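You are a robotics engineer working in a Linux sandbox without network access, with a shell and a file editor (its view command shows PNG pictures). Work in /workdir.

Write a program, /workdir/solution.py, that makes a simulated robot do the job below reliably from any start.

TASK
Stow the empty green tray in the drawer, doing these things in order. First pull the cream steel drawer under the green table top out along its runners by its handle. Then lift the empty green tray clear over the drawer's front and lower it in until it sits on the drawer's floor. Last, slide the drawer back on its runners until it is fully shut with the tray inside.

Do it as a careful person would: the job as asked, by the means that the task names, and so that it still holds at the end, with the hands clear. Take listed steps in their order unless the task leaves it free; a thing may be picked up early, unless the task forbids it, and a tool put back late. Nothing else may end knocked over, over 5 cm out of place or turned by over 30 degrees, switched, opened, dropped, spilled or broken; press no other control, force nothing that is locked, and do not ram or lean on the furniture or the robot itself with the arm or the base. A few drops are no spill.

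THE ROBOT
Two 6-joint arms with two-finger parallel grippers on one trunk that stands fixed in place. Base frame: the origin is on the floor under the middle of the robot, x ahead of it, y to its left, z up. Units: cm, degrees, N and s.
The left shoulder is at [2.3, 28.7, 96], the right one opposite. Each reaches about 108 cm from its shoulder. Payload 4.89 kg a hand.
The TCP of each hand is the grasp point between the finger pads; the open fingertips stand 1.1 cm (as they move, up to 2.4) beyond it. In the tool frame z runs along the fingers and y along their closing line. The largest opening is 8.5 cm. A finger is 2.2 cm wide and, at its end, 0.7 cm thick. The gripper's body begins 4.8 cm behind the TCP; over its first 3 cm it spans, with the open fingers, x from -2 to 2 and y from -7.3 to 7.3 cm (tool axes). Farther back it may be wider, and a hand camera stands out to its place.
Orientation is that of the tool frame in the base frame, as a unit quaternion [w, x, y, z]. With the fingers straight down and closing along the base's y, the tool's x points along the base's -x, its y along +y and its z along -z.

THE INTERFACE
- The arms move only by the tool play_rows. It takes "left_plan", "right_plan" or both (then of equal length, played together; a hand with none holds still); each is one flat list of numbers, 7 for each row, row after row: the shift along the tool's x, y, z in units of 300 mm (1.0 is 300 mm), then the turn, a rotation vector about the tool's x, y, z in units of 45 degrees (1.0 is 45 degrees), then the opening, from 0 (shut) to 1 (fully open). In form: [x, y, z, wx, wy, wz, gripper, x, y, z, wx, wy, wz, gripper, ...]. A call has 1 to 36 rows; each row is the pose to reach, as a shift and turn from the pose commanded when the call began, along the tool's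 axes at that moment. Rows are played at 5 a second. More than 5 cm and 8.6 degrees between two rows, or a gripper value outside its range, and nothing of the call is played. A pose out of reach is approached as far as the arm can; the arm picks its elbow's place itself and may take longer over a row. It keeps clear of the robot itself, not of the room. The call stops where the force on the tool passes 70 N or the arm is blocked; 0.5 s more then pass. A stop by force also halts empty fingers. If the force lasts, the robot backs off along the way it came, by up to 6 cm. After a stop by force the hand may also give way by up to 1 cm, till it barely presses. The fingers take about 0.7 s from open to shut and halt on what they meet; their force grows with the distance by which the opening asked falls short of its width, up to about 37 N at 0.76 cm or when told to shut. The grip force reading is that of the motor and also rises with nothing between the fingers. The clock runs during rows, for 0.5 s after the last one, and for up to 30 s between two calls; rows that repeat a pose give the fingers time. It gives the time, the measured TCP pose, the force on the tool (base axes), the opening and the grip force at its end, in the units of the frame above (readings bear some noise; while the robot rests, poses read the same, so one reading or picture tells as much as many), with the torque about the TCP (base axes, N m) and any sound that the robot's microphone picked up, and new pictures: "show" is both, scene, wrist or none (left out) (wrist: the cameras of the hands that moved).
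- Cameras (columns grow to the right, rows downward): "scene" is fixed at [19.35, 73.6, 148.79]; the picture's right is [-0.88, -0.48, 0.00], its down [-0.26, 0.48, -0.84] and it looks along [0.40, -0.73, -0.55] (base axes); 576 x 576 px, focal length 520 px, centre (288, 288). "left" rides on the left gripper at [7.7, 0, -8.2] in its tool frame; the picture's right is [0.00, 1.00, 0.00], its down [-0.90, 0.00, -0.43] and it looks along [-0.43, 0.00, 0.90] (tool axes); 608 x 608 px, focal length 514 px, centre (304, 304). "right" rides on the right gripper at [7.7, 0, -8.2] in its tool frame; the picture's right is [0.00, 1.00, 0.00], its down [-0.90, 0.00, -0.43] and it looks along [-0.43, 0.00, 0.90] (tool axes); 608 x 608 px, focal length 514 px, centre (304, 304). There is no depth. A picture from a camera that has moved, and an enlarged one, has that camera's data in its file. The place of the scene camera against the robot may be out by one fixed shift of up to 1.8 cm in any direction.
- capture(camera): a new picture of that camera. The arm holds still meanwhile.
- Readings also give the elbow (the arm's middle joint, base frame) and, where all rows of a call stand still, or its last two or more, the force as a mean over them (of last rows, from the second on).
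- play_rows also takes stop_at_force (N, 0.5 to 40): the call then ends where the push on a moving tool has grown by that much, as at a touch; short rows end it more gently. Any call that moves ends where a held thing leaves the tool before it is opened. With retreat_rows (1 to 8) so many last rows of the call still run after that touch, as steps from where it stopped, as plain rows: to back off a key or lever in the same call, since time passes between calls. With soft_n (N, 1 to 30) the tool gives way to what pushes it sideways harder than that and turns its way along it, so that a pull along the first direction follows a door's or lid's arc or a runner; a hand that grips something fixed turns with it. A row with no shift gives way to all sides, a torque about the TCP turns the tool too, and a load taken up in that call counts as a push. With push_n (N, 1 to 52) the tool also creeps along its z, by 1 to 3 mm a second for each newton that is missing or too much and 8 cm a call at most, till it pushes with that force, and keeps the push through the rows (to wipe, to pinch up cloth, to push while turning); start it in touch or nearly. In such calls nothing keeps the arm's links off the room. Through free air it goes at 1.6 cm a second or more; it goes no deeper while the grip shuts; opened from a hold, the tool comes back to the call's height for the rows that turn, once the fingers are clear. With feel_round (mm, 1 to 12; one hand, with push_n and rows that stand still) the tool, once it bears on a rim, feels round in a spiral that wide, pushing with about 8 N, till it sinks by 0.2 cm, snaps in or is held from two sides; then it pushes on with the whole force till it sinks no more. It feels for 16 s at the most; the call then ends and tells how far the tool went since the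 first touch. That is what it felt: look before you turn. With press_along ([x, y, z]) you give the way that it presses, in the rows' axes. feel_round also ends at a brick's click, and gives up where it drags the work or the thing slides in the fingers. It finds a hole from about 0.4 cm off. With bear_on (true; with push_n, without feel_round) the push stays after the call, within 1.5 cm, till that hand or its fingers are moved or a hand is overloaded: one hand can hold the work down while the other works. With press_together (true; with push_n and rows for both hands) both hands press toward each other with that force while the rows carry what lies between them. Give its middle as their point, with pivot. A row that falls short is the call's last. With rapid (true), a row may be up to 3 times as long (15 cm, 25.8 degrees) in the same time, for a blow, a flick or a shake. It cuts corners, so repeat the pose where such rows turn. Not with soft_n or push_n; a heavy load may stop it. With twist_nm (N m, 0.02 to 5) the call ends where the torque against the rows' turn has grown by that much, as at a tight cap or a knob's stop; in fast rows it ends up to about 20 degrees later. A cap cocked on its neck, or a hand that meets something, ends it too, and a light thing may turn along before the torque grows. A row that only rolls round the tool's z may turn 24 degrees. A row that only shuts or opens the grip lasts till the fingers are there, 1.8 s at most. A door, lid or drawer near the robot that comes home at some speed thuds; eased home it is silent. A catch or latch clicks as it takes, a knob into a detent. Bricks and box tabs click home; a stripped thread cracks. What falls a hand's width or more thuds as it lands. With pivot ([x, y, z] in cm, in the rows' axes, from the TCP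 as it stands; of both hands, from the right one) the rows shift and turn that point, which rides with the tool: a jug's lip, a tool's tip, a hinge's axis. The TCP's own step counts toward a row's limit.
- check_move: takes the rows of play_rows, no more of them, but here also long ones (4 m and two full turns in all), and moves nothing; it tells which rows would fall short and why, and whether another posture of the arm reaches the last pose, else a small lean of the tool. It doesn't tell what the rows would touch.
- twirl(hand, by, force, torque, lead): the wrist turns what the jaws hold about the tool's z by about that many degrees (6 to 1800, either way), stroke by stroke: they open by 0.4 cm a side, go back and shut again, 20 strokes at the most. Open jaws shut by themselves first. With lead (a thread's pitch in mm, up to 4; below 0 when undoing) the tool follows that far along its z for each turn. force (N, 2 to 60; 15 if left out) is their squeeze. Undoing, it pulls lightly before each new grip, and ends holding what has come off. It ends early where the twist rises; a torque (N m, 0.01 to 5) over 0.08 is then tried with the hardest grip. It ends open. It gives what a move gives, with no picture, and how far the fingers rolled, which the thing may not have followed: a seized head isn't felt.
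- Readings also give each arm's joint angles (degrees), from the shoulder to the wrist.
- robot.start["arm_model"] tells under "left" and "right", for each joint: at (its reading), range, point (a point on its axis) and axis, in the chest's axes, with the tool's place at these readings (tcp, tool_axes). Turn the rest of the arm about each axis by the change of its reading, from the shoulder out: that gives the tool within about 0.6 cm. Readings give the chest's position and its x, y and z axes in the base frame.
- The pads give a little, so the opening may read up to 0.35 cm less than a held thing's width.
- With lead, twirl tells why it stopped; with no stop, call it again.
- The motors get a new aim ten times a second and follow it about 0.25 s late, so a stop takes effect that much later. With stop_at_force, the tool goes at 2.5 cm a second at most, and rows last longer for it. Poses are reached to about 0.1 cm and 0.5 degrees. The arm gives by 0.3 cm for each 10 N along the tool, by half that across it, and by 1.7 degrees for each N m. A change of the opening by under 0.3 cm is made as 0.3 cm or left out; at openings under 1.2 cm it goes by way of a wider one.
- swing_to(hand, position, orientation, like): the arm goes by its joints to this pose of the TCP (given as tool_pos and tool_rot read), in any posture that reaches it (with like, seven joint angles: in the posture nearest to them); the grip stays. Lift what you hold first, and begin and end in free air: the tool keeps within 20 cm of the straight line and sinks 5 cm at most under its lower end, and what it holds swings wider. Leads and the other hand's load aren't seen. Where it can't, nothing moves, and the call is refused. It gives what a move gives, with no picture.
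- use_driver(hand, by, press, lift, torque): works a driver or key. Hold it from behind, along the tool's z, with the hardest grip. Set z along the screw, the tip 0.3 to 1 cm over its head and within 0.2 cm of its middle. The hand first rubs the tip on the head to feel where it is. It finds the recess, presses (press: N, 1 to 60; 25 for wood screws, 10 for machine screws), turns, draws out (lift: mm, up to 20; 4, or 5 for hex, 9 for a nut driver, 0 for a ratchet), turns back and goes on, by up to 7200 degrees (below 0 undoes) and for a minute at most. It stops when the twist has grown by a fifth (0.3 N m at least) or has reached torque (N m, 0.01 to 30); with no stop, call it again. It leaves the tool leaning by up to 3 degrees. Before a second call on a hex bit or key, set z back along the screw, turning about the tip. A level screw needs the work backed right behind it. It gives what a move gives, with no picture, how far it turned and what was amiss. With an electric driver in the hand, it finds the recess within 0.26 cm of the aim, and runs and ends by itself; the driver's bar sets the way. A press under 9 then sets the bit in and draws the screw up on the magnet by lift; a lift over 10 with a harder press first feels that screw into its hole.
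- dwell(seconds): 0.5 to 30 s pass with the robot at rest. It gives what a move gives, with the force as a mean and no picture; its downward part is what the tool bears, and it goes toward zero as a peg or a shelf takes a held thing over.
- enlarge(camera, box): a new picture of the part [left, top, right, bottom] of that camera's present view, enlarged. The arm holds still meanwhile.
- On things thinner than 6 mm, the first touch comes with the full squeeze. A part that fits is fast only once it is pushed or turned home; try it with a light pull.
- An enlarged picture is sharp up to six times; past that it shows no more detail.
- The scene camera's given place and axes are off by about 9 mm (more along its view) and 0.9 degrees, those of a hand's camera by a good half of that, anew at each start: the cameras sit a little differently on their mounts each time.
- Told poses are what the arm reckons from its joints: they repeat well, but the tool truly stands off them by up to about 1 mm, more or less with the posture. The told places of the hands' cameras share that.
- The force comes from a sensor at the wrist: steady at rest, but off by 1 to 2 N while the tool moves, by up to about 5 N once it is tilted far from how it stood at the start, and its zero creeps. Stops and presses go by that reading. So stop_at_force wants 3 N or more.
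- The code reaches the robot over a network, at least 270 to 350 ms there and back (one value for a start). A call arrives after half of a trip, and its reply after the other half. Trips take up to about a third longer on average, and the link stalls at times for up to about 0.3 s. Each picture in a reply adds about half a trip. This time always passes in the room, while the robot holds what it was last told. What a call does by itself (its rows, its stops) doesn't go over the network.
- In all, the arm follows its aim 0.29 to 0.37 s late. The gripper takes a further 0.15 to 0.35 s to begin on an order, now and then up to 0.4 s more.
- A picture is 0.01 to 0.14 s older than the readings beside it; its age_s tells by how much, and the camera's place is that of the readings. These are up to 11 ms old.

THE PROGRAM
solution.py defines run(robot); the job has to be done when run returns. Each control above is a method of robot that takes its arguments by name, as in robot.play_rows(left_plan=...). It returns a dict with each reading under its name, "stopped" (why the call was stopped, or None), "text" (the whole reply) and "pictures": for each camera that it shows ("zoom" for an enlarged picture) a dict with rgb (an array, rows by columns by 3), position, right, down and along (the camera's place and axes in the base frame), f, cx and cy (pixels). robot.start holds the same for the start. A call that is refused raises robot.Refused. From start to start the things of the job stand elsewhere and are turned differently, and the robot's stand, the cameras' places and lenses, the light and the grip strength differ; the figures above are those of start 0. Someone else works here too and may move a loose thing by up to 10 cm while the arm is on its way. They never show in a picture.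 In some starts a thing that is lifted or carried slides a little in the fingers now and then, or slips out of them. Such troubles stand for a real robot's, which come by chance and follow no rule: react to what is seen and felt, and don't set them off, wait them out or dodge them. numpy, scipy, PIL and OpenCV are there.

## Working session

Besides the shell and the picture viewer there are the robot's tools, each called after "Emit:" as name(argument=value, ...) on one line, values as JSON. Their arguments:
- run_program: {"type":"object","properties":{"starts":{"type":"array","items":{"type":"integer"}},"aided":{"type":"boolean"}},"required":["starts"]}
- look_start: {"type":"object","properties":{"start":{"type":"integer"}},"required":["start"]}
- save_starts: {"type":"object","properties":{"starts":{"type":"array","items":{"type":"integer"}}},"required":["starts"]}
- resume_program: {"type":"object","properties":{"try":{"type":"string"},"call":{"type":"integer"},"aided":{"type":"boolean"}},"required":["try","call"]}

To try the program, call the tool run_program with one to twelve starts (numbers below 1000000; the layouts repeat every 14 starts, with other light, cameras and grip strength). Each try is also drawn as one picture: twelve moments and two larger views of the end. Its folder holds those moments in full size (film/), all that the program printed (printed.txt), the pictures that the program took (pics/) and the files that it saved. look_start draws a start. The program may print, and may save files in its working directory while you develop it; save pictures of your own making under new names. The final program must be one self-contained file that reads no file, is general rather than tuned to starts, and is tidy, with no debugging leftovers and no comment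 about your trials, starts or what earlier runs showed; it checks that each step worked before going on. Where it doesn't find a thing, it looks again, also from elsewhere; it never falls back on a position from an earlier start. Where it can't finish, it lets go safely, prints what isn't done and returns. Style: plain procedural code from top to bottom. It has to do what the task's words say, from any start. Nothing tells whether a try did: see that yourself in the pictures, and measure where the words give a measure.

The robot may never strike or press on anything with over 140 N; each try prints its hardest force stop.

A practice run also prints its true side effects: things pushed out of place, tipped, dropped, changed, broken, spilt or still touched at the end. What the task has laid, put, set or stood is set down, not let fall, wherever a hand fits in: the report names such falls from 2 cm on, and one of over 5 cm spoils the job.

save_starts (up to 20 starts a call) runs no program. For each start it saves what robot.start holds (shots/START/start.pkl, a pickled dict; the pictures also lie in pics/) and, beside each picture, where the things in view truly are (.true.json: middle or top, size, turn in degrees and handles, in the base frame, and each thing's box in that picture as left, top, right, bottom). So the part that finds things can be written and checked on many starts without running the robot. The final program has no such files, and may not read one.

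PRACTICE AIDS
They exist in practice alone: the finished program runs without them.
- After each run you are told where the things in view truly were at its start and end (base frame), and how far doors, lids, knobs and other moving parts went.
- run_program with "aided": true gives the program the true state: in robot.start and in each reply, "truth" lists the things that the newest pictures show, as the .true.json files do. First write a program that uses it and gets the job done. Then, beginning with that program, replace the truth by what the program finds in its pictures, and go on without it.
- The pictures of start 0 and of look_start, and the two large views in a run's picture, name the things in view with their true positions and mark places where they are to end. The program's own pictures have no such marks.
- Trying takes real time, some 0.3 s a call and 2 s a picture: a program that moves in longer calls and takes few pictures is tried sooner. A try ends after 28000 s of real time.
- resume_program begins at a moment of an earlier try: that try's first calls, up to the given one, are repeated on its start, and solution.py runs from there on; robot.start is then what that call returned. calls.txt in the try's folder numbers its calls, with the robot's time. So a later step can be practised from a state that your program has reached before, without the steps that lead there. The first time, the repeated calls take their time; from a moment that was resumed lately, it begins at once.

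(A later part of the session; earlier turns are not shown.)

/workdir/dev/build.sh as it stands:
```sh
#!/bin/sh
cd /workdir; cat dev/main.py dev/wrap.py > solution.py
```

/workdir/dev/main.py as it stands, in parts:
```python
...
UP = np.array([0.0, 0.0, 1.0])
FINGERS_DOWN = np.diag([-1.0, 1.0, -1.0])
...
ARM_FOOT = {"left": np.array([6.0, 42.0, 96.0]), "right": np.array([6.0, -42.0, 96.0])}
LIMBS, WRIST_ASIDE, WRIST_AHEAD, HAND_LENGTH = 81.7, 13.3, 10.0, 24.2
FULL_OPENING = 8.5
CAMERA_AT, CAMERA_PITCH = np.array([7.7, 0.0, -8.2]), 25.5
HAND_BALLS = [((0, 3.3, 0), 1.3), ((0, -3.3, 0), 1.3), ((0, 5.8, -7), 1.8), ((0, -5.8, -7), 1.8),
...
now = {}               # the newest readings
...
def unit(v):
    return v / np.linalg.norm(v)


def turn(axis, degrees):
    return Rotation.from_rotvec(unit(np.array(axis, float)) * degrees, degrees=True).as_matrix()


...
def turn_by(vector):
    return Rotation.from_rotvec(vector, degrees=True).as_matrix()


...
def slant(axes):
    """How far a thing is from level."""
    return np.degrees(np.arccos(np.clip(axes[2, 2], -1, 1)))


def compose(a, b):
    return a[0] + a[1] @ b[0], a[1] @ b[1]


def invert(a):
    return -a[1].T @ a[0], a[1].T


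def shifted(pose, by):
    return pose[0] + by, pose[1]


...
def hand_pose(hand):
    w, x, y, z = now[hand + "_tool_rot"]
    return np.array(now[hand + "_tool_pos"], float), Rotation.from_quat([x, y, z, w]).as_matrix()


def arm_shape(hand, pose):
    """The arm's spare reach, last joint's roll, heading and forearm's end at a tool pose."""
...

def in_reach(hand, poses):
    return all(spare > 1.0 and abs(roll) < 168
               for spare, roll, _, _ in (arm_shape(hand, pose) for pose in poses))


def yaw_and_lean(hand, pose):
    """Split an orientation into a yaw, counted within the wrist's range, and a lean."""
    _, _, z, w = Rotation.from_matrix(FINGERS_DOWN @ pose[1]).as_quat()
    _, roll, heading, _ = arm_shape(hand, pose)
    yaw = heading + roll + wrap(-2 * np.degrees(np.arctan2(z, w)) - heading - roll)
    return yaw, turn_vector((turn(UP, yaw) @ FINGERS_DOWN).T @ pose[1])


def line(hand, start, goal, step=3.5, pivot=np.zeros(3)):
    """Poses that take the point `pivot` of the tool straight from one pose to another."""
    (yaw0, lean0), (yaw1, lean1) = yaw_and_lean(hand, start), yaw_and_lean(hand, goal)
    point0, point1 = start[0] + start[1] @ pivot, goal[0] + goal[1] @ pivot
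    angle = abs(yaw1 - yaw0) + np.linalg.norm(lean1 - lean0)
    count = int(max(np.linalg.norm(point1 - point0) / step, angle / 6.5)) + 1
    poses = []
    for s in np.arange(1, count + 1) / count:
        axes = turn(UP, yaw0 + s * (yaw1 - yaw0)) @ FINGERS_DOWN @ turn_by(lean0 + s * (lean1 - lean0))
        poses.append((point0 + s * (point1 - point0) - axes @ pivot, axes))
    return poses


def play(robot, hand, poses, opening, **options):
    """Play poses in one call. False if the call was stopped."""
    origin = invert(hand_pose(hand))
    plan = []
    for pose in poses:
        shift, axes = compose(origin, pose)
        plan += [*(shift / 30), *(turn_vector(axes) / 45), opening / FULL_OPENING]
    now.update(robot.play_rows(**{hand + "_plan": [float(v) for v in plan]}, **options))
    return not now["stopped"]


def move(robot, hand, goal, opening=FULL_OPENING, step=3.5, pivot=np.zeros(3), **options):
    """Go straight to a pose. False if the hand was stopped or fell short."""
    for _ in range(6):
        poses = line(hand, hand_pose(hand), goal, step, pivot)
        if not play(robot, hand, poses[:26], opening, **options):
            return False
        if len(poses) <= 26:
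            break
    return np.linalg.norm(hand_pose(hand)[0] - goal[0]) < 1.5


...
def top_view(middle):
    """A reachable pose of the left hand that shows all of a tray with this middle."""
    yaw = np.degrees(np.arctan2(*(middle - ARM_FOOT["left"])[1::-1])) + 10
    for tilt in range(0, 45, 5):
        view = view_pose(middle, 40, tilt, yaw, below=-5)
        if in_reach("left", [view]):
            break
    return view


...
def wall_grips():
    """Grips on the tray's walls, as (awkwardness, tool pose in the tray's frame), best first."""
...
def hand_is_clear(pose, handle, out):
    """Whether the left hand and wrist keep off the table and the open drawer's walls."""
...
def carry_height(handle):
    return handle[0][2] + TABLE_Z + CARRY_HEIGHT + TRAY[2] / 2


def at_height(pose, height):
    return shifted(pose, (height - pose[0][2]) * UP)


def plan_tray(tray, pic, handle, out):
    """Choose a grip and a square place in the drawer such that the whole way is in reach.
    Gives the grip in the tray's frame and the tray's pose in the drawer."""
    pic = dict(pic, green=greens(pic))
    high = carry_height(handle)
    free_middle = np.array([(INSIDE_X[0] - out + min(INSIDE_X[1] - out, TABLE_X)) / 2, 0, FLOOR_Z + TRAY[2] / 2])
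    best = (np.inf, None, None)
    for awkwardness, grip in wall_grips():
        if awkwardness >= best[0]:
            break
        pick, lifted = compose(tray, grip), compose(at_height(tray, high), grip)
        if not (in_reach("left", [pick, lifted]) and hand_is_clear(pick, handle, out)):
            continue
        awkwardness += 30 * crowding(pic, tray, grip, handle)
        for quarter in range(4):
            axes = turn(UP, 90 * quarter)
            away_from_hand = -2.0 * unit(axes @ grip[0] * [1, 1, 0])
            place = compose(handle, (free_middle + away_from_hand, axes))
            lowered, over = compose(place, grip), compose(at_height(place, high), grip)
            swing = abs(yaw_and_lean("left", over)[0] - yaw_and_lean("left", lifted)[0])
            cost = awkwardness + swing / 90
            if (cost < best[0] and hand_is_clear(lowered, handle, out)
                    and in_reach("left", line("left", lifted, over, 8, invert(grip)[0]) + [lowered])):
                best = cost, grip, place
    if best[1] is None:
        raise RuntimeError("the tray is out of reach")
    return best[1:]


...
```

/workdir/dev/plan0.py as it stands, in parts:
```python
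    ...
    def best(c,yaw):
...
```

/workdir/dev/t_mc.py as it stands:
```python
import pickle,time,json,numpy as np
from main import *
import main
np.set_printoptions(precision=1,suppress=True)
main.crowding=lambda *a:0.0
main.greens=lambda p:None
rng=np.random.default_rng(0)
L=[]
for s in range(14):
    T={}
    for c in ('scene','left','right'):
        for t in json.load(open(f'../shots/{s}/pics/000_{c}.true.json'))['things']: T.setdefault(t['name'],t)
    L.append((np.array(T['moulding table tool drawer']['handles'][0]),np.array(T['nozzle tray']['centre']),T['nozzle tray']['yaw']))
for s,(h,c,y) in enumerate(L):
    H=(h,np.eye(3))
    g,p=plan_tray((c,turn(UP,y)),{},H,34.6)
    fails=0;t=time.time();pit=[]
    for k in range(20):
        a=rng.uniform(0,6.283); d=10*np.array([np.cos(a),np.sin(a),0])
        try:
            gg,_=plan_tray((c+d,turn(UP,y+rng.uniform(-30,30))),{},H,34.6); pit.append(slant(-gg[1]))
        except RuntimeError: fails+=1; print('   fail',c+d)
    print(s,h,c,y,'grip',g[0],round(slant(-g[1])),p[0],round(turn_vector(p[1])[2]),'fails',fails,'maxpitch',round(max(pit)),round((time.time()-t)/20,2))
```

```bash
cd /workdir; cat runs/007_start11/log.txt | cut -c1-260; echo; tail -22 runs/007_start2/log.txt | cut -c1-300
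```

```text
1 3s l _run_module_as_main/_run_code 9 [55.0, 32.05, 112.03] F [0.7, -0.2, 1.0] T [0.04, 0.07, 0.0] w 8.52 0.0   DR 0.0 TRAY [87.9, 11.7, 82.2] y52.0 t0
2 5s r open_drawer/find_handle 7 [47.98, -21.99, 111.99] F [0.1, -0.6, -0.5] T [0.09, 0.0, 0.03] w 8.52 0.0  
3 CAP right find_handle  DR 0.0 TRAY [87.9, 11.7, 82.2] y52.0 t0
4 8s r open_drawer/find_handle 6 [66.05, -22.06, 101.93] F [-0.5, 0.2, -0.3] T [-0.05, -0.09, -0.01] w 8.52 0.1  
5 CAP right find_handle  DR 0.0 TRAY [87.9, 11.7, 82.2] y52.0 t0
   -> drawer_guess <[ 67.37 -29.21  67.82] [0.  0.  0.1]>
6 10s r open_drawer/find_handle 4 [57.36, -29.17, 102.16] F [-0.3, 0.4, -0.9] T [-0.09, -0.12, -0.05] w 8.52 0.1  
7 12s r open_drawer/find_handle 6 [57.36, -29.24, 82.29] F [-0.6, 0.3, -0.8] T [-0.07, -0.17, -0.03] w 8.52 0.0  
8 CAP right find_handle  DR 0.0 TRAY [87.9, 11.7, 82.2] y52.0 t0
9 15s r open_drawer/find_handle 4 [54.08, -29.32, 72.53] F [-0.9, 0.8, -1.8] T [-0.18, -0.37, -0.1] w 8.52 0.0  
10 CAP right find_handle  DR 0.0 TRAY [87.9, 11.7, 82.2] y52.0 t0
   -> locate_bar <[ 67.65 -26.14  67.03] [0.  0.  0.1]>
11 22s r open_drawer/take_handle 26 [62.27, -18.46, 72.39] F [0.0, 2.0, -2.3] T [-0.34, -0.23, -0.19] w 4.32 0.0  
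12 23s r open_drawer/take_handle 4 [64.74, -22.08, 69.96] F [-0.6, 2.4, -2.4] T [-0.37, -0.27, -0.15] w 4.32 0.1  
13 27s r open_drawer/take_handle 13 [67.28, -25.59, 67.47] F [-0.2, 2.9, -2.6] T [-0.41, -0.27, -0.22] w 4.32 0.0  
14 30s r take_handle/set_fingers 7 [67.24, -25.59, 67.42] F [-2.0, 2.6, -2.7] T [-0.36, -0.21, -0.21] w 1.2 21.9  
   -> take_handle True
15 45s r open_drawer/slide 30 [32.89, -25.58, 67.66] F [15.7, 3.0, -1.2] T [-0.26, -0.21, 0.01] w 1.2 21.8   DR 34.33 TRAY [87.9, 11.7, 82.2] y52.0 t0
16 48s r leave_handle/set_fingers 7 [32.89, -25.57, 67.66] F [0.3, 2.3, -2.0] T [-0.35, -0.11, -0.17] w 2.76 0.0   DR 34.34 TRAY [87.9, 11.7, 82.2] y52.0 t0
17 50s r open_drawer/leave_handle 6 [31.17, -22.93, 70.06] F [-0.1, 1.7, -2.7] T [-0.37, -0.19, -0.11] w 2.76 0.1  
18 52s r open_drawer/leave_handle 6 [36.5, -22.79, 90.3] F [-0.6, 1.7, -1.9] T [-0.29, -0.18, -0.07] w 2.76 0.1  
   -> open_drawer (<[ 67.64 -26.16  67.02] [-0.  0. -0.]>, 34.49)
19 56s r _run_code/stow_tray 15 [57.1, -58.66, 104.36] F [0.1, -1.3, -0.1] T [0.09, 0.03, 0.05] w 8.52 0.2  
20 60s l stow_tray/find_tray 10 [82.83, 16.82, 108.62] F [-0.2, 0.1, 0.4] T [-0.02, -0.01, 0.0] w 8.52 0.0  
21 CAP left find_tray  DR 34.34 TRAY [87.9, 11.7, 82.2] y52.0 t0
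   -> see_tray (<[88.26 11.2  81.71] [ 0.   0.  52.2]>, 1.00)
   -> find_tray (<[88.04 11.31 82.27] [ 0.   0.  52.2]>, True, pic)
   -> plan_tray (<[0.   7.08 1.25] [  0. 180.   0.]>, <[ 58.4  -26.15  63.77] [ 0.  0. 90.]>)
22 63s l stow_tray/take_tray 10 [82.43, 15.64, 94.02] F [0.4, 0.4, 0.0] T [-0.04, 0.05, 0.0] w 6.53 0.0  
23 64s l stow_tray/take_tray 1 [82.45, 15.64, 92.54] F [0.8, 0.6, 1.1] T [-0.09, 0.11, 0.0] w 6.53 0.0  
24 CAP left tray_still_there  DR 34.34 TRAY [87.9, 11.7, 82.2] y52.0 t0
   -> tray_still_there <[88.05 11.3  82.27] [ 0.   0.  52.2]>
25 67s l stow_tray/take_tray 3 [82.45, 15.64, 88.97] F [0.6, -0.2, 0.6] T [0.03, 0.09, 0.0] w 6.53 0.0  
26 70s l stow_tray/take_tray 14 [82.51, 15.63, 83.56] F [0.8, -0.3, 1.0] T [0.05, 0.12, 0.01] w 6.53 0.0  
27 CAP left tray_still_there  DR 34.34 TRAY [87.9, 11.7, 82.2] y52.0 t0
   -> tray_still_there <[88.08 11.29 82.27] [ 0.   0.  52.2]>
28 74s l take_tray/set_fingers 7 [82.49, 15.65, 83.56] F [-0.2, 0.2, 1.2] T [0.03, -0.11, 0.02] w 1.68 22.3   DR 34.34 TRAY [88.3, 11.4, 82.2] y52.0 t0
   -> take_tray <[ 0.   -7.08  1.25] [  0. 180.   0.]>
29 76s l stow_tray/carry 4 [82.4, 15.66, 85.47] F [1.0, 0.1, -1.8] T [0.05, 0.25, -0.03] w 1.68 22.0   DR 34.34 TRAY [88.2, 11.4, 84.2] y52.0 t0
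30 78s l stow_tray/carry 6 [82.48, 15.69, 92.99] F [0.6, 0.6, -0.9] T [0.0, 0.19, -0.01] w 1.68 21.7   DR 34.34 TRAY [88.3, 11.5, 91.7] y52.0 t0
31 84s l stow_tray/carry 20 [51.29, -26.18, 93.0] F [0.6, 0.0, -1.4] T [0.01, 0.21, -0.01] w 1.68 21.9   DR 34.34 TRAY [58.4, -26.0, 91.7] y90.0 t0
32 CAP right recheck_hold  DR 34.34 TRAY [58.3, -26.0, 91.7] y90.0 t0
   -> recheck_hold <[ 0.   -7.08  1.25] [  0. 180.   0.]>
33 85s l stow_tray/carry 1 [51.32, -26.13, 93.03] F [-0.1, 0.1, -1.5] T [-0.01, 0.12, -0.01] w 1.68 22.1   DR 34.34 TRAY [58.4, -25.9, 91.7] y90.0 t0
34 89s l set_down/carry 12 [51.32, -26.12, 70.01] F [-0.1, 0.0, -1.2] T [0.02, 0.15, 0.01] w 1.68 21.7   DR 34.34 TRAY [58.4, -25.9, 68.7] y90.0 t0
35 94s l set_down/carry 26 [51.41, -26.25, 65.06] F [0.4, -0.1, 0.8] T [0.09, 0.02, 0.02] w 1.68 22.0 STOP stopped in row 21 (left hand): the force on the tool changed by as much as was asked; the commanded pose now l  DR 34.34 TRAY [58.5, -26.0, 63.7] y90.0 t
   -> set_down True
36 97s l leave_tray/set_fingers 7 [51.4, -26.16, 65.04] F [0.4, -0.2, 0.4] T [0.03, 0.04, 0.0] w 4.56 0.0  
37 99s l stow_tray/leave_tray 6 [51.3, -26.13, 70.03] F [-0.1, 0.5, 0.5] T [-0.06, -0.01, -0.02] w 4.56 0.0  
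38 101s l stow_tray/leave_tray 7 [51.34, -26.09, 91.8] F [-0.3, 0.5, 0.5] T [-0.08, -0.05, -0.01] w 4.56 0.1  
39 107s l stow_tray/find_tray 21 [53.93, -22.1, 94.99] F [0.0, -0.2, 0.2] T [0.01, 0.0, 0.0] w 8.52 0.1  
40 CAP left find_tray  DR 34.34 TRAY [58.5, -26.0, 63.7] y90.0 t0
   -> see_tray (<[ 58.8  -26.47  62.69] [ 0.   0.  89.9]>, 1.00)
   -> find_tray (<[ 58.51 -26.21  63.77] [ 0.   0.  89.9]>, True, pic)
41 112s l _run_module_as_main/_run_code 17 [54.84, 32.01, 112.16] F [0.4, -0.6, 0.3] T [0.1, 0.03, 0.0] w 8.52 0.1  
42 116s r shut_drawer/take_handle 15 [36.56, -22.75, 90.05] F [-0.4, 2.0, -2.0] T [-0.32, -0.16, -0.1] w 2.81 0.1  
43 118s r shut_drawer/take_handle 5 [31.66, -22.73, 74.14] F [0.0, 2.1, -1.6] T [-0.31, -0.14, -0.13] w 2.81 0.1  
44 119s r shut_drawer/take_handle 3 [31.69, -22.72, 70.06] F [-0.6, 2.4, -1.8] T [-0.37, -0.18, -0.08] w 2.81 0.0  
45 122s r shut_drawer/take_handle 11 [32.91, -25.57, 67.56] F [0.1, 2.0, -2.0] T [-0.35, -0.12, -0.16] w 2.81 0.0  
46 125s r take_handle/set_fingers 7 [32.96, -25.56, 67.59] F [2.4, 2.0, -0.1] T [-0.35, -0.16, -0.04] w 1.2 21.7  
   -> take_handle True
47 139s r shut_drawer/slide 28 [65.23, -25.58, 67.37] F [-15.7, -1.2, 0.7] T [-0.51, -0.17, -0.39] w 1.15 21.9   DR 2.08 TRAY [90.8, -25.9, 63.7] y90.0 t0
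48 144s r shut_drawer/slide 24 [67.67, -25.48, 66.97] F [-0.8, 3.8, -2.4] T [-0.39, -0.3, -0.19] w 1.15 21.7 STOP stopped in row 21 (right hand): the force on the tool changed by as much as was asked; the commanded pose now   DR 0.0 TRAY [92.8, -25.9, 63.7] y9
49 147s r leave_handle/set_fingers 7 [67.67, -25.48, 66.97] F [-0.6, 2.5, -2.2] T [-0.39, -0.26, -0.18] w 4.32 0.0  
50 151s r shut_drawer/leave_handle 13 [62.69, -18.42, 72.09] F [-0.1, 2.5, -2.6] T [-0.39, -0.27, -0.22] w 4.32 0.1  
51 153s r shut_drawer/leave_handle 6 [59.6, -18.4, 92.0] F [0.0, 2.1, -2.7] T [-0.38, -0.25, -0.23] w 4.32 0.1  

8 CAP right find_handle  DR 0.0 TRAY [102.9, 22.2, 82.2] y-118.0 t0
9 15s r open_drawer/find_handle 4 [64.32, -22.02, 71.42] F [-1.1, -1.8, 0.8] T [0.22, -0.08, 0.15] w 8.51 0.0  
10 CAP right find_handle  DR 0.0 TRAY [102.9, 22.2, 82.2] y-118.0 t0
   -> locate_bar <[ 77.28 -21.32  66.74] [0.  0.  0.9]>
11 22s r open_drawer/take_handle 26 [71.7, -13.74, 72.11] F [-1.1, -1.7, -0.1] T [0.16, -0.12, 0.21] w 4.32 0.1  
12 24s r open_drawer/take_handle 4 [74.34, -17.24, 69.71] F [-1.1, -1.6, -0.8] T [0.09, -0.17, 0.21] w 4.32 0.1  
13 28s r open_drawer/take_handle 13 [76.85, -20.77, 67.06] F [-1.3, -1.5, -0.5] T [0.12, -0.15, 0.22] w 4.32 0.0  
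14 31s r take_handle/set_fingers 7 [77.2, -20.77, 67.44] F [-2.2, -1.9, 3.2] T [0.01, -0.34, 0.19] w 1.16 20.7   DR 0.01 TRAY [102.9, 22.2, 82.2] y-118.0 t0
   -> take_handle True
15 46s r open_drawer/slide 30 [42.7, -20.82, 67.67] F [13.8, 4.2, -2.2] T [0.08, -0.23, 0.35] w 1.19 21.1   DR 34.54 TRAY [102.9, 22.2, 82.2] y-118.0 t0
16 49s r leave_handle/set_fingers 7 [42.7, -20.82, 67.68] F [-1.2, -0.8, -1.2] T [0.02, -0.2, 0.13] w 2.84 0.0  
17 51s r open_drawer/leave_handle 5 [41.07, -18.25, 70.11] F [-0.7, -1.3, -1.2] T [0.05, -0.14, 0.09] w 2.84 0.1  
18 53s r open_drawer/leave_handle 6 [46.49, -18.04, 90.25] F [-0.5, -0.6, -1.3] T [-0.02, -0.12, 0.04] w 2.84 0.0  
   -> open_drawer (<[ 77.61 -21.33  67.04] [0.  0.  0.1]>, 34.65)
19 57s r _run_code/stow_tray 15 [67.08, -53.83, 104.45] F [-0.6, -0.1, 0.5] T [-0.02, -0.09, -0.03] w 8.51 0.0  
20 60s l stow_tray/find_tray 11 [90.22, 21.1, 107.93] F [0.3, 0.1, -0.7] T [-0.04, 0.01, 0.04] w 8.51 0.1  
21 CAP left find_tray  DR 34.54 TRAY [102.9, 22.2, 82.2] y-118.0 t0
   -> see_tray (<[102.41  22.65  82.57] [ 0.   0.  62.2]>, 0.99)
   -> find_tray (<[102.6   22.66  82.29] [ 0.   0.  62.2]>, True, pic)
   -> plan_tray (<[-9.07  0.    1.25] [ 116.4 -116.4   20.5]>, <[ 68.28 -21.34  63.79] [0.  0.  0.1]>)
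22 64s l stow_tray/take_tray 26 [91.25, 20.25, 105.84] F [0.2, 0.0, -0.2] T [0.0, 0.03, 0.03] w 6.53 0.0  
23 65s l stow_tray/take_tray 25 [91.23, 20.21, 105.57] F [0.0, 0.0, -0.1] T [0.0, -0.01, 0.03] w 6.53 0.0  
```

View /workdir/runs/007_start11/film.png

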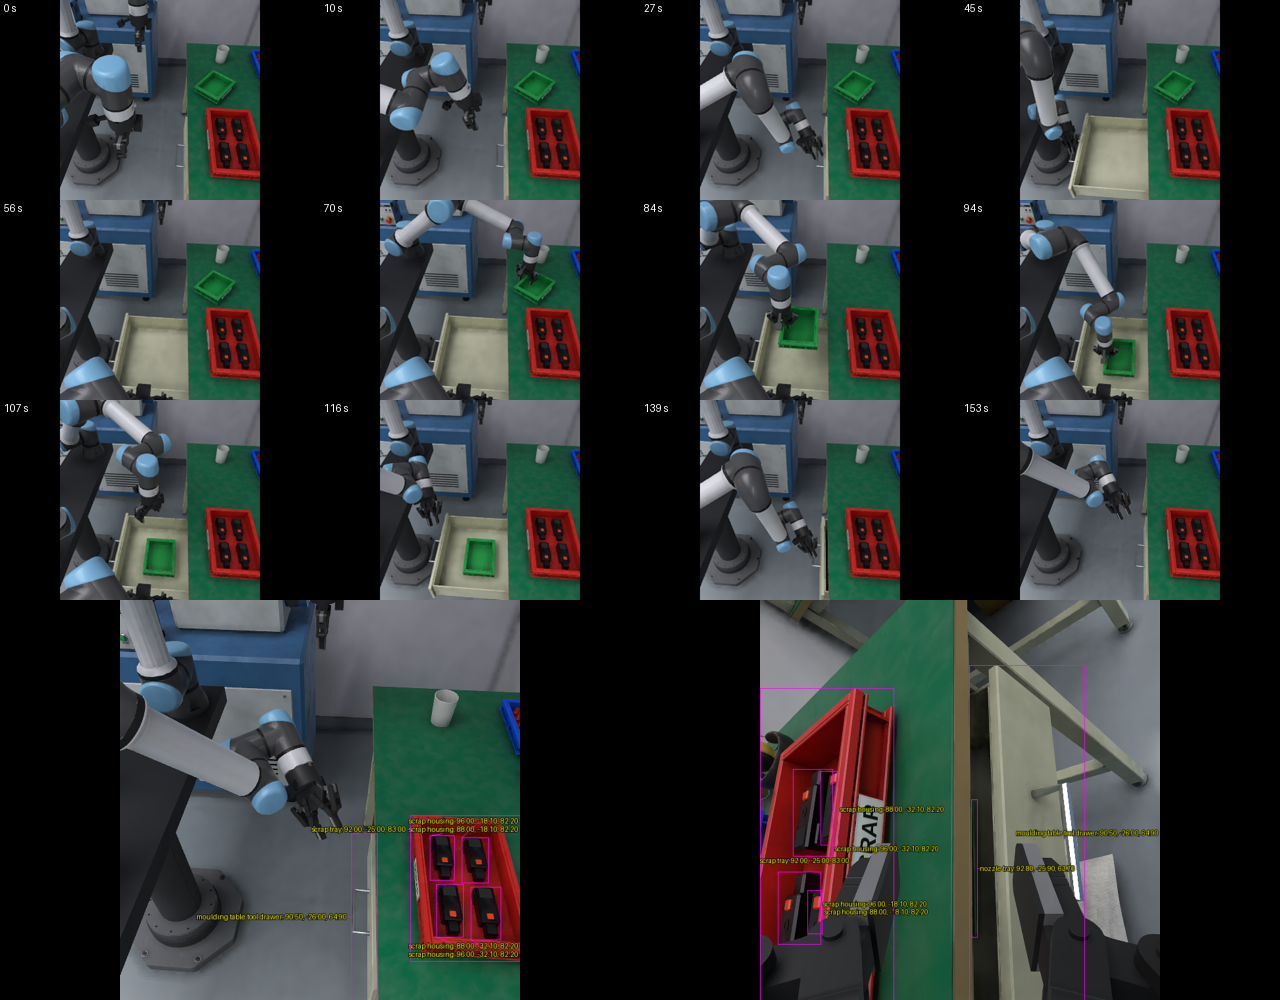

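```bash
cd /workdir; ls runs/007_start2 runs/007_start2/film; tail -5 runs/007_start2/calls.txt | cut -c1-600; cat dev/kin.py | head -80
```

```text
runs/007_start2:
c003.pkl
c005.pkl
c008.pkl
c010.pkl
c021.pkl
calls.txt
film
film.png
log.txt
pics
printed.txt
solution.py

runs/007_start2/film:
00_0s.png
01_5s.png
02_10s.png
03_15s.png
04_22s.png
05_28s.png
06_28s.png
07_46s.png
08_51s.png
09_57s.png
10_64s.png
11_65s.png
19 57.3 s play_rows
20 60.5 s play_rows
21 60.9 s capture
22 63.5 s play_rows
23 64.8 s play_rows
import numpy as np
from scipy.spatial.transform import Rotation as Rot
J=[0,1,3,4,5,6]
def fk(m,q,chest=np.array([0,0,96.])):
    R=np.eye(3);t=np.zeros(3);ax=[];pt=[]
    for k,j in enumerate(J):
        a=np.array(m['axis'][j]);a=a/np.linalg.norm(a);p=np.array(m['point'][j])
        ax.append(R@a);pt.append(R@p+t+chest)
        Q=Rot.from_rotvec(a*np.radians(q[k]-m['at'][j])).as_matrix()
        t=R@(p-Q@p)+t;R=R@Q
    return R@np.array(m['tcp'])+t+chest,R@np.array(m['tool_axes']).T,np.array(ax),np.array(pt)
def ik(m,p,R,q=None):
    q=np.array([m['at'][j] for j in J]) if q is None else np.array(q,float)
    lo,hi=np.array([m['range'][j] for j in J]).T
    for i in range(100):
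        P,Q,ax,pt=fk(m,q)
        e=np.r_[p-P,20*Rot.from_matrix(R@Q.T).as_rotvec()]
        if np.linalg.norm(e)<0.02: return q,0
        Jm=np.vstack([np.cross(ax,P-pt).T,20*ax.T])
        d=np.degrees(Jm.T@np.linalg.solve(Jm@Jm.T+1.0*np.eye(6),e))
        q=np.clip(q+d*min(1,15/abs(d).max()),lo,hi)
    return q,np.linalg.norm(e)
```

View /workdir/runs/007_start2/film.png

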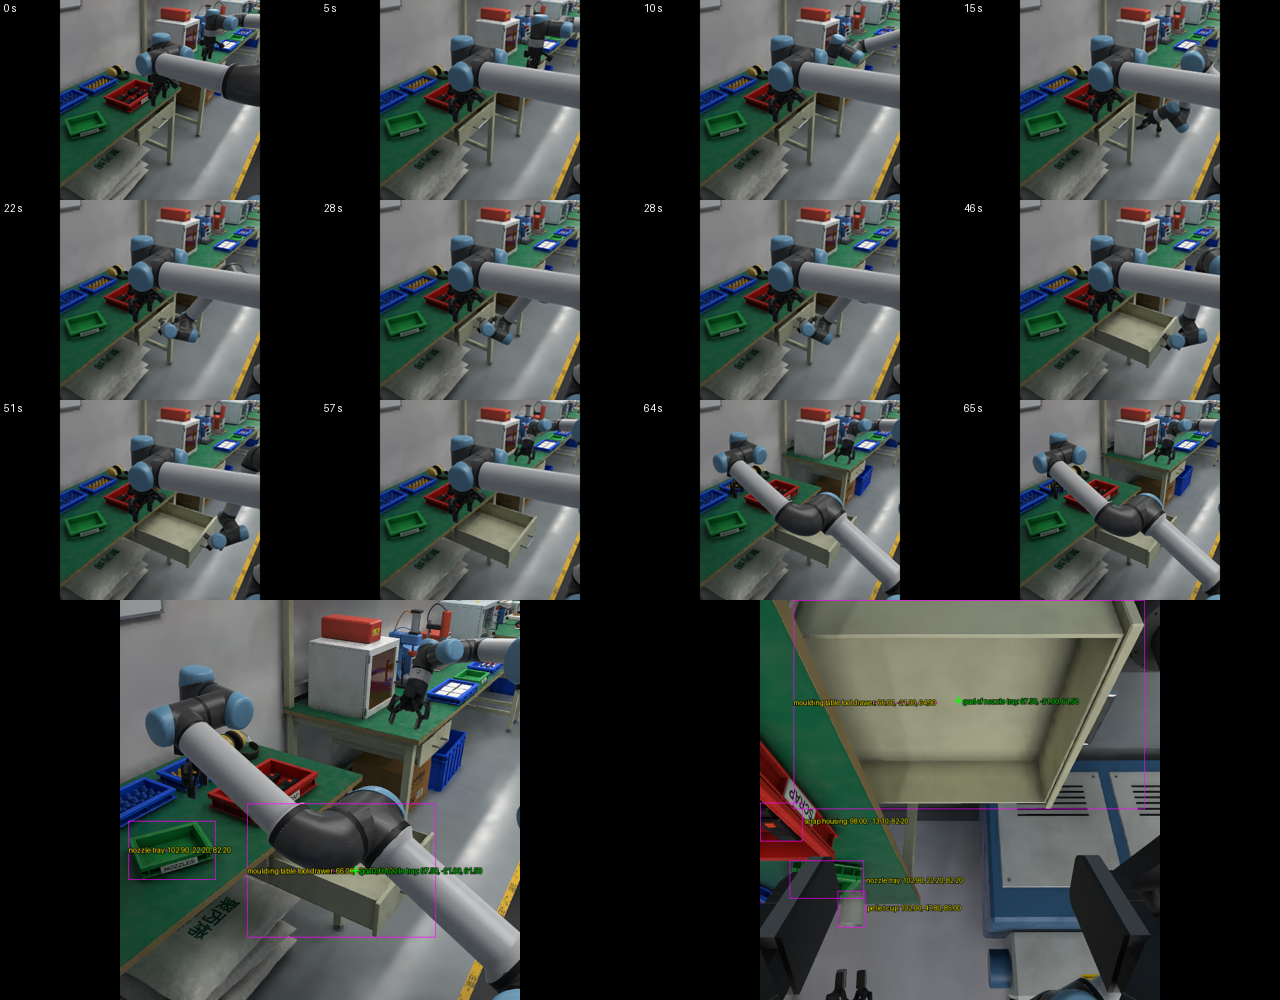

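```bash
cd /workdir/dev; cat > t1.py <<'E'
import pickle,numpy as np,main
from main import *
np.set_printoptions(precision=1,suppress=True)
c=pickle.load(open('../runs/007_start2/c021.pkl','rb')); now.update(c['now'])
print(now['left_joint angles'])
tray=(np.array([102.6,22.66,82.29]),turn(UP,62.2))
H=(np.array([77.61,-21.33,67.04]),np.eye(3))
grip,place=plan_tray(tray,c['pic'],H,34.65)
goal=shifted(compose(at_height(tray,carry_height(H)),grip),UP)
for p in [hand_pose('left')]+line('left',hand_pose('left'),goal)[::2]+[goal]: print(p[0],np.array(arm_shape('left',p)[:3]),round(slant(-p[1])))
s=pickle.load(open('../shots/2/start.pkl','rb')); print(s['arm_model']['left']['range'],s['chest position'])
E
python t1.py
```

```text
[5.2, 51.3, 0.0, 27.7, 89.2, 90.6, 2.4]
[ 90.2  21.1 107.9] [ 2.3  2.6 -5.3] 10
[ 90.5  20.9 107.5] [ 1.7  8.3 -5.7] 9
[ 91.1  20.4 106.5] [ 0.3 19.4 -6.2] 7
[ 91.6  20.  105.5] [-1.  30.5 -6.5] 5
[ 92.2  19.5 104.6] [-2.2 41.3 -6.6] 3
[ 92.7  19.1 103.6] [-3.1 51.9 -6.5] 1
[ 93.3  18.6 102.7] [-3.8 62.3 -6.2] 1
[ 93.9  18.2 101.7] [-4.1 72.6 -5.9] 3
[ 94.4  17.8 100.7] [-4.  83.  -5.5] 5
[95.  17.3 99.8] [-3.7 93.4 -5.2] 8
[95.6 16.9 98.8] [ -3. 104.  -5.] 10
[96.1 16.4 97.9] [ -2.  114.8  -4.9] 12
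[96.7 16.  96.9] [ -1. 126.  -5.] 14
[97.2 15.5 96. ] [  0.1 137.3  -5.3] 16
[97.8 15.1 95. ] [  1.2 148.7  -5.9] 18
[98.4 14.6 94. ] [  2.  160.1  -6.8] 20
[98.4 14.6 94. ] [  2.  160.1  -6.8] 20
[[-170.0, 170.0], [-95.0, 112.0], [0.0, 0.0], [2.0, 164.0], [-66.0, 273.0], [-170.0, 170.0], [-175.0, 175.0]] [-0.0, -0.0, 95.98]
```

```bash
cd /workdir/dev; python - <<'E'
s=open('main.py').read()
old=s[s.index('def in_reach('):s.index('def yaw_and_lean(')]
new='''def in_reach(hand, pose):
    spare, roll, _, _ = arm_shape(hand, pose)
    return spare > SPARE_REACH and abs(roll) < WRIST_RANGE


def drawn_in(hand, pose):
    """The pose, drawn level toward the shoulder as far as it takes to be within the arm's length."""
    for _ in range(4):
        spare, _, _, forearm_end = arm_shape(hand, pose)
        if spare >= SPARE_REACH:
            break
        pose = shifted(pose, (SPARE_REACH - spare) * unit((ARM_FOOT[hand] - forearm_end) * [1, 1, 0]))
    return pose


'''
s=s.replace(old,new)
old=s[s.index('def line('):s.index('def play(')]
new='''def line(hand, start, goal, step=3.5, pivot=np.zeros(3)):
    """Poses that take the point `pivot` of the tool from one pose to another, as straight as reach allows."""
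    (yaw0, lean0), (yaw1, lean1) = yaw_and_lean(hand, start), yaw_and_lean(hand, goal)
    point0, point1 = start[0] + start[1] @ pivot, goal[0] + goal[1] @ pivot
    angle = abs(yaw1 - yaw0) + np.linalg.norm(lean1 - lean0)
    for count in itertools.count(int(max(np.linalg.norm(point1 - point0) / step, angle / 6.5)) + 1):
        poses = []
        for s in np.arange(1, count + 1) / count:
            axes = turn(UP, yaw0 + s * (yaw1 - yaw0)) @ FINGERS_DOWN @ turn_by(lean0 + s * (lean1 - lean0))
            poses.append(drawn_in(hand, (point0 + s * (point1 - point0) - axes @ pivot, axes)))
        if all(np.linalg.norm(a[0] - b[0]) < 4.7 for a, b in zip(poses, poses[1:])):
            return poses


'''
s=s.replace(old,new)
s=s.replace("    return np.linalg.norm(hand_pose(hand)[0] - goal[0]) < 1.5\n","    return np.linalg.norm(hand_pose(hand)[0] - poses[-1][0]) < 1.5\n")
s=s.replace("FULL_OPENING = 8.5\n","SPARE_REACH, WRIST_RANGE, FULL_OPENING = 1.0, 168.0, 8.5\n")
s=s.replace('in_reach("left", [view])','in_reach("left", view)')
s=s.replace('in_reach("left", [pick, lifted])','in_reach("left", pick)')
s=s.replace('''            if (cost < best[0] and hand_is_clear(lowered, handle, out)
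                    and in_reach("left", line("left", lifted, over, 8, invert(grip)[0]) + [lowered])):
''','''            if (cost < best[0] and in_reach("left", over) and in_reach("left", lowered)
                    and hand_is_clear(lowered, handle, out)):
''')
open('main.py','w').write(s)
E
python t_mc.py
```

```text
0 [ 67.5 -21.   67. ] [92.1 22.8 82.2] 62.0 grip [0.  7.1 1.2] 0 [ 58.2 -21.   63.8] 90 fails 0 maxpitch 10 0.03
1 [ 67.5 -21.   67. ] [87.4 22.8 82.2] -80.0 grip [0.  7.1 1.2] 0 [ 54.2 -21.   63.8] -90 fails 0 maxpitch 0 0.03
   fail [111.9  17.8  82.2]
   fail [112.9  23.1  82.2]
   fail [112.8  21.   82.2]
   fail [110.6  15.8  82.2]
   fail [112.6  24.7  82.2]
2 [ 77.5 -21.   67. ] [102.9  22.2  82.2] -118.0 grip [-0.  -7.1  1.2] 10 [ 68.2 -21.   63.8] -90 fails 5 maxpitch 45 0.03
   fail [111.1   7.9  82.2]
   fail [113.2  11.9  82.2]
   fail [113.5  15.   82.2]
   fail [112.9  10.9  82.2]
3 [ 77.5 -26.   67. ] [103.5  14.4  82.2] 38.0 grip [0.  7.1 1.2] 20 [ 66.2 -28.   63.8] 0 fails 4 maxpitch 45 0.03
   fail [105.1  10.5  82.2]
4 [ 72.5 -26.   67. ] [96.2 15.  82.2] -121.0 grip [-0.  -7.1  1.2] 0 [ 63.2 -26.   63.8] -90 fails 1 maxpitch 37 0.03
5 [ 72.5 -16.   67. ] [96.1 25.  82.2] 144.0 grip [0.  7.1 1.2] 0 [ 61.2 -14.   63.8] 180 fails 0 maxpitch 24 0.03
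   fail [105.1  10.8  82.2]
6 [ 77.5 -21.   67. ] [97.9 17.8 82.2] 11.0 grip [-9.1  0.   1.2] 0 [ 68.2 -21.   63.8] 0 fails 1 maxpitch 30 0.03
7 [ 72.5 -21.   67. ] [94.2 15.9 82.2] -155.0 grip [-0.  -7.1  1.2] 0 [ 61.2 -23.   63.8] 180 fails 0 maxpitch 24 0.03
8 [ 72.5 -26.   67. ] [98.1 17.8 82.2] 45.0 grip [0.  7.1 1.2] 0 [ 63.2 -26.   63.8] 90 fails 0 maxpitch 30 0.03
   fail [106.3   8.6  82.2]
9 [ 77.5 -21.   67. ] [100.3  16.6  82.2] -37.0 grip [-9.1  0.   1.2] 0 [ 68.2 -21.   63.8] 0 fails 1 maxpitch 45 0.03
   fail [107.3  14.2  82.2]
   fail [107.5  15.8  82.2]
10 [ 77.5 -26.   67. ] [97.6 16.8 82.2] -115.0 grip [-0.  -7.1  1.2] 0 [ 68.2 -26.   63.8] -90 fails 2 maxpitch 37 0.03
11 [ 67.5 -26.   67. ] [87.9 11.7 82.2] 52.0 grip [0.  7.1 1.2] 0 [ 58.2 -26.   63.8] 90 fails 0 maxpitch 10 0.03
12 [ 72.5 -21.   67. ] [98.3 19.4 82.2] -116.0 grip [-0.  -7.1  1.2] 0 [ 63.2 -21.   63.8] -90 fails 0 maxpitch 37 0.03
13 [ 72.5 -26.   67. ] [96.3 15.3 82.2] 82.0 grip [0.  7.1 1.2] 0 [ 63.2 -26.   63.8] 90 fails 0 maxpitch 45 0.03
```

```bash
cd /workdir; sh dev/build.sh; cd dev; cat > t2.py <<'E'
import numpy as np,main
from main import *
np.set_printoptions(precision=1,suppress=True)
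H=(np.array([77.5,-26,67]),np.eye(3))
# furthest x reachable by yaw
for y in (8,15,25):
  row=[]
  for yaw in range(0,180,15):
    for x in np.arange(118,90,-1.0):
        tray=(np.array([x,y,82.25]),turn(UP,yaw))
        if any(in_reach('left',compose(tray,g)) and hand_is_clear(compose(tray,g),H,34.6) for a,g in wall_grips()): break
    row.append(int(x))
  print(y,row)
E
python t2.py
```

```text
8 [107, 112, 113, 114, 113, 106, 107, 113, 111, 113, 112, 106]
15 [109, 114, 114, 115, 115, 111, 109, 115, 114, 114, 114, 107]
25 [110, 115, 115, 117, 117, 113, 111, 116, 116, 116, 117, 114]
```

Emit:
run_program(starts=[2,3,14,15,18,19,20,21], aided=true)

```text
start 2: the program ran to its end; ended at 157 s after 51 calls; force stops 0; side effects: none; picture: runs/008_start2/film.png
truly, at the start (base frame, cm): moulding table tool drawer middle [100.5, -21.0, 64.9], slid to 0.0 (shut 0.0, open 36.0); nozzle tray middle [102.9, 22.2, 82.2], turned -118.0 degrees
truly, at the end (base frame, cm): moulding table tool drawer middle [100.5, -21.0, 64.9], slid to 0.0 (shut 0.0, open 36.0); nozzle tray middle [102.9, -21.6, 63.7], turned -90.0 degrees; scrap housing middle [98.0, -13.1, 82.2], turned -90.0 degrees; scrap housing middle [98.0, -27.1, 82.2], turned -90.0 degrees; scrap tray middle [102.0, -20.0, 83.0], turned -90.0 degrees; scrap housing middle [106.0, -13.1, 82.2], turned -90.0 degrees; scrap housing middle [106.0, -27.1, 82.2], turned -90.0 degrees
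truly, parts that move: moulding table tool drawer slides from 0 (shut) to 360 (open) mm: 0 at the start, 0 to 345.7 on the way, 0 at the end
Done: the tray is in the drawer and the drawer is shut.

start 3: the program ran to its end; ended at 182 s after 61 calls; force stops 0; side effects: none; picture: runs/008_start3/film.png
truly, at the start (base frame, cm): moulding table tool drawer middle [100.5, -26.0, 64.9], slid to 0.0 (shut 0.0, open 36.0); nozzle tray middle [103.5, 14.4, 82.2], turned 38.0 degrees
truly, at the end (base frame, cm): moulding table tool drawer middle [100.5, -26.0, 64.9], slid to 0.0 (shut 0.0, open 36.0); nozzle tray middle [99.9, -27.7, 63.7], turned 0.0 degrees; scrap housing middle [98.0, -18.1, 82.2], turned -90.0 degrees; scrap housing middle [98.0, -32.1, 82.2], turned -90.0 degrees; scrap tray middle [102.0, -25.0, 83.0], turned -90.0 degrees; scrap housing middle [106.0, -18.1, 82.2], turned -90.0 degrees; scrap housing middle [106.0, -32.1, 82.2], turned -90.0 degrees
truly, parts that move: moulding table tool drawer slides from 0 (shut) to 360 (open) mm: 0 at the start, 0 to 341.8 on the way, 0 at the end
Done: the tray is in the drawer and the drawer is shut.

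start 14: the program ran to its end; ended at 255 s after 101 calls; force stops 0; side effects: none; picture: runs/008_start14/film.png
truly, at the start (base frame, cm): moulding table tool drawer middle [90.5, -21.0, 64.9], slid to 0.0 (shut 0.0, open 36.0); nozzle tray middle [92.1, 22.8, 82.2], turned 62.0 degrees; scrap housing middle [88.0, -27.1, 82.2], turned -90.0 degrees
truly, at the end (base frame, cm): moulding table tool drawer middle [90.5, -21.0, 64.9], slid to 0.0 (shut 0.0, open 36.0); nozzle tray middle [92.9, -20.8, 63.7], turned 90.0 degrees; scrap housing middle [88.0, -13.1, 82.2], turned -90.0 degrees; scrap housing middle [88.0, -27.1, 82.2], turned -90.0 degrees; scrap tray middle [92.0, -20.0, 83.0], turned -90.0 degrees; scrap housing middle [96.0, -13.1, 82.2], turned -90.0 degrees; scrap housing middle [96.0, -27.1, 82.2], turned -90.0 degrees
truly, parts that move: moulding table tool drawer slides from 0 (shut) to 360 (open) mm: 0 at the start, 0 to 343.8 on the way, 0 at the end
Done: the tray is in the drawer and the drawer is shut.

start 15: the program ran to its end; ended at 156 s after 51 calls; force stops 0; side effects: none; picture: runs/008_start15/film.png
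truly, at the start (base frame, cm): moulding table tool drawer middle [90.5, -21.0, 64.9], slid to 0.0 (shut 0.0, open 36.0); nozzle tray middle [87.4, 22.8, 82.2], turned -80.0 degrees; scrap housing middle [88.0, -27.1, 82.2], turned -90.0 degrees
truly, at the end (base frame, cm): moulding table tool drawer middle [90.5, -21.0, 64.9], slid to 0.0 (shut 0.0, open 36.0); nozzle tray middle [88.7, -21.9, 63.7], turned -90.0 degrees; scrap housing middle [88.0, -13.1, 82.2], turned -90.0 degrees; scrap housing middle [88.0, -27.1, 82.2], turned -90.0 degrees; scrap tray middle [92.0, -20.0, 83.0], turned -90.0 degrees; scrap housing middle [96.0, -13.1, 82.2], turned -90.0 degrees; scrap housing middle [96.0, -27.1, 82.2], turned -90.0 degrees
truly, parts that move: moulding table tool drawer slides from 0 (shut) to 360 (open) mm: 0 at the start, 0 to 344.7 on the way, 0 at the end
Done: the tray is in the drawer and the drawer is shut.

start 18: the program ran to its end; ended at 181 s after 60 calls; force stops 0; side effects: none; picture: runs/008_start18/film.png
truly, at the start (base frame, cm): moulding table tool drawer middle [95.5, -26.0, 64.9], slid to 0.0 (shut 0.0, open 36.0); nozzle tray middle [96.2, 15.0, 82.2], turned -121.0 degrees
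truly, at the end (base frame, cm): moulding table tool drawer middle [95.5, -26.0, 64.9], slid to 0.0 (shut 0.0, open 36.0); nozzle tray middle [97.6, -25.9, 63.7], turned 180.0 degrees; scrap housing middle [93.0, -18.1, 82.2], turned -90.0 degrees; scrap housing middle [93.0, -32.1, 82.2], turned -90.0 degrees; scrap tray middle [97.0, -25.0, 83.0], turned -90.0 degrees; scrap housing middle [101.0, -18.1, 82.2], turned -90.0 degrees; scrap housing middle [101.0, -32.1, 82.2], turned -90.0 degrees
truly, parts that move: moulding table tool drawer slides from 0 (shut) to 360 (open) mm: 0 at the start, 0 to 343.9 on the way, 0 at the end
Done: the tray is in the drawer and the drawer is shut.

start 19: the program ran to its end; ended at 148 s after 51 calls; force stops 0; side effects: none; picture: runs/008_start19/film.png
truly, at the start (base frame, cm): moulding table tool drawer middle [95.5, -16.0, 64.9], slid to 0.0 (shut 0.0, open 36.0); nozzle tray middle [96.1, 25.0, 82.2], turned 144.0 degrees; scrap housing middle [93.0, -22.1, 82.2], turned -90.0 degrees; scrap tray middle [97.0, -15.0, 83.0], turned -90.0 degrees; scrap housing middle [93.0, -8.1, 82.2], turned -90.0 degrees; scrap housing middle [101.0, -22.1, 82.2], turned -90.0 degrees
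truly, at the end (base frame, cm): moulding table tool drawer middle [95.5, -16.0, 64.9], slid to 0.0 (shut 0.0, open 36.0); nozzle tray middle [96.4, -13.5, 63.7], turned 180.0 degrees; scrap housing middle [93.0, -8.1, 82.2], turned -90.0 degrees; scrap housing middle [93.0, -22.1, 82.2], turned -90.0 degrees; scrap tray middle [97.0, -15.0, 83.0], turned -90.0 degrees; scrap housing middle [101.0, -8.1, 82.2], turned -90.0 degrees; scrap housing middle [101.0, -22.1, 82.2], turned -90.0 degrees
truly, parts that move: moulding table tool drawer slides from 0 (shut) to 360 (open) mm: 0 at the start, 0 to 344.7 on the way, 0 at the end
Done: the tray is in the drawer and the drawer is shut.

start 20: the program ran to its end; ended at 168 s after 62 calls; force stops 0; side effects: none; picture: runs/008_start20/film.png
truly, at the start (base frame, cm): moulding table tool drawer middle [100.5, -21.0, 64.9], slid to 0.0 (shut 0.0, open 36.0); nozzle tray middle [97.9, 17.8, 82.2], turned 11.0 degrees; scrap housing middle [98.0, -27.1, 82.2], turned -90.0 degrees
truly, at the end (base frame, cm): moulding table tool drawer middle [100.5, -21.0, 64.9], slid to 0.0 (shut 0.0, open 36.0); nozzle tray middle [102.7, -21.1, 63.7], turned 0.0 degrees; scrap housing middle [98.0, -13.1, 82.2], turned -90.0 degrees; scrap housing middle [98.0, -27.1, 82.2], turned -90.0 degrees; scrap tray middle [102.0, -20.0, 83.0], turned -90.0 degrees; scrap housing middle [106.0, -13.1, 82.2], turned -90.0 degrees; scrap housing middle [106.0, -27.1, 82.2], turned -90.0 degrees
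truly, parts that move: moulding table tool drawer slides from 0 (shut) to 360 (open) mm: 0 at the start, 0 to 345.8 on the way, 0 at the end
Done: the tray is in the drawer and the drawer is shut.

start 21: the program ran to its end; ended at 148 s after 51 calls; force stops 0; side effects: none; picture: runs/008_start21/film.png
truly, at the start (base frame, cm): moulding table tool drawer middle [95.5, -21.0, 64.9], slid to 0.0 (shut 0.0, open 36.0); nozzle tray middle [94.2, 15.9, 82.2], turned -155.0 degrees
truly, at the end (base frame, cm): moulding table tool drawer middle [95.5, -21.0, 64.9], slid to 0.0 (shut 0.0, open 36.0); nozzle tray middle [95.9, -23.3, 63.7], turned 180.0 degrees; scrap housing middle [93.0, -13.1, 82.2], turned -90.0 degrees; scrap housing middle [93.0, -27.1, 82.2], turned -90.0 degrees; scrap tray middle [97.0, -20.0, 83.0], turned -90.0 degrees; scrap housing middle [101.0, -13.1, 82.2], turned -90.0 degrees; scrap housing middle [101.0, -27.1, 82.2], turned -90.0 degrees
truly, parts that move: moulding table tool drawer slides from 0 (shut) to 360 (open) mm: 0 at the start, 0 to 345.2 on the way, 0 at the end
Done: the tray is in the drawer and the drawer is shut.
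```

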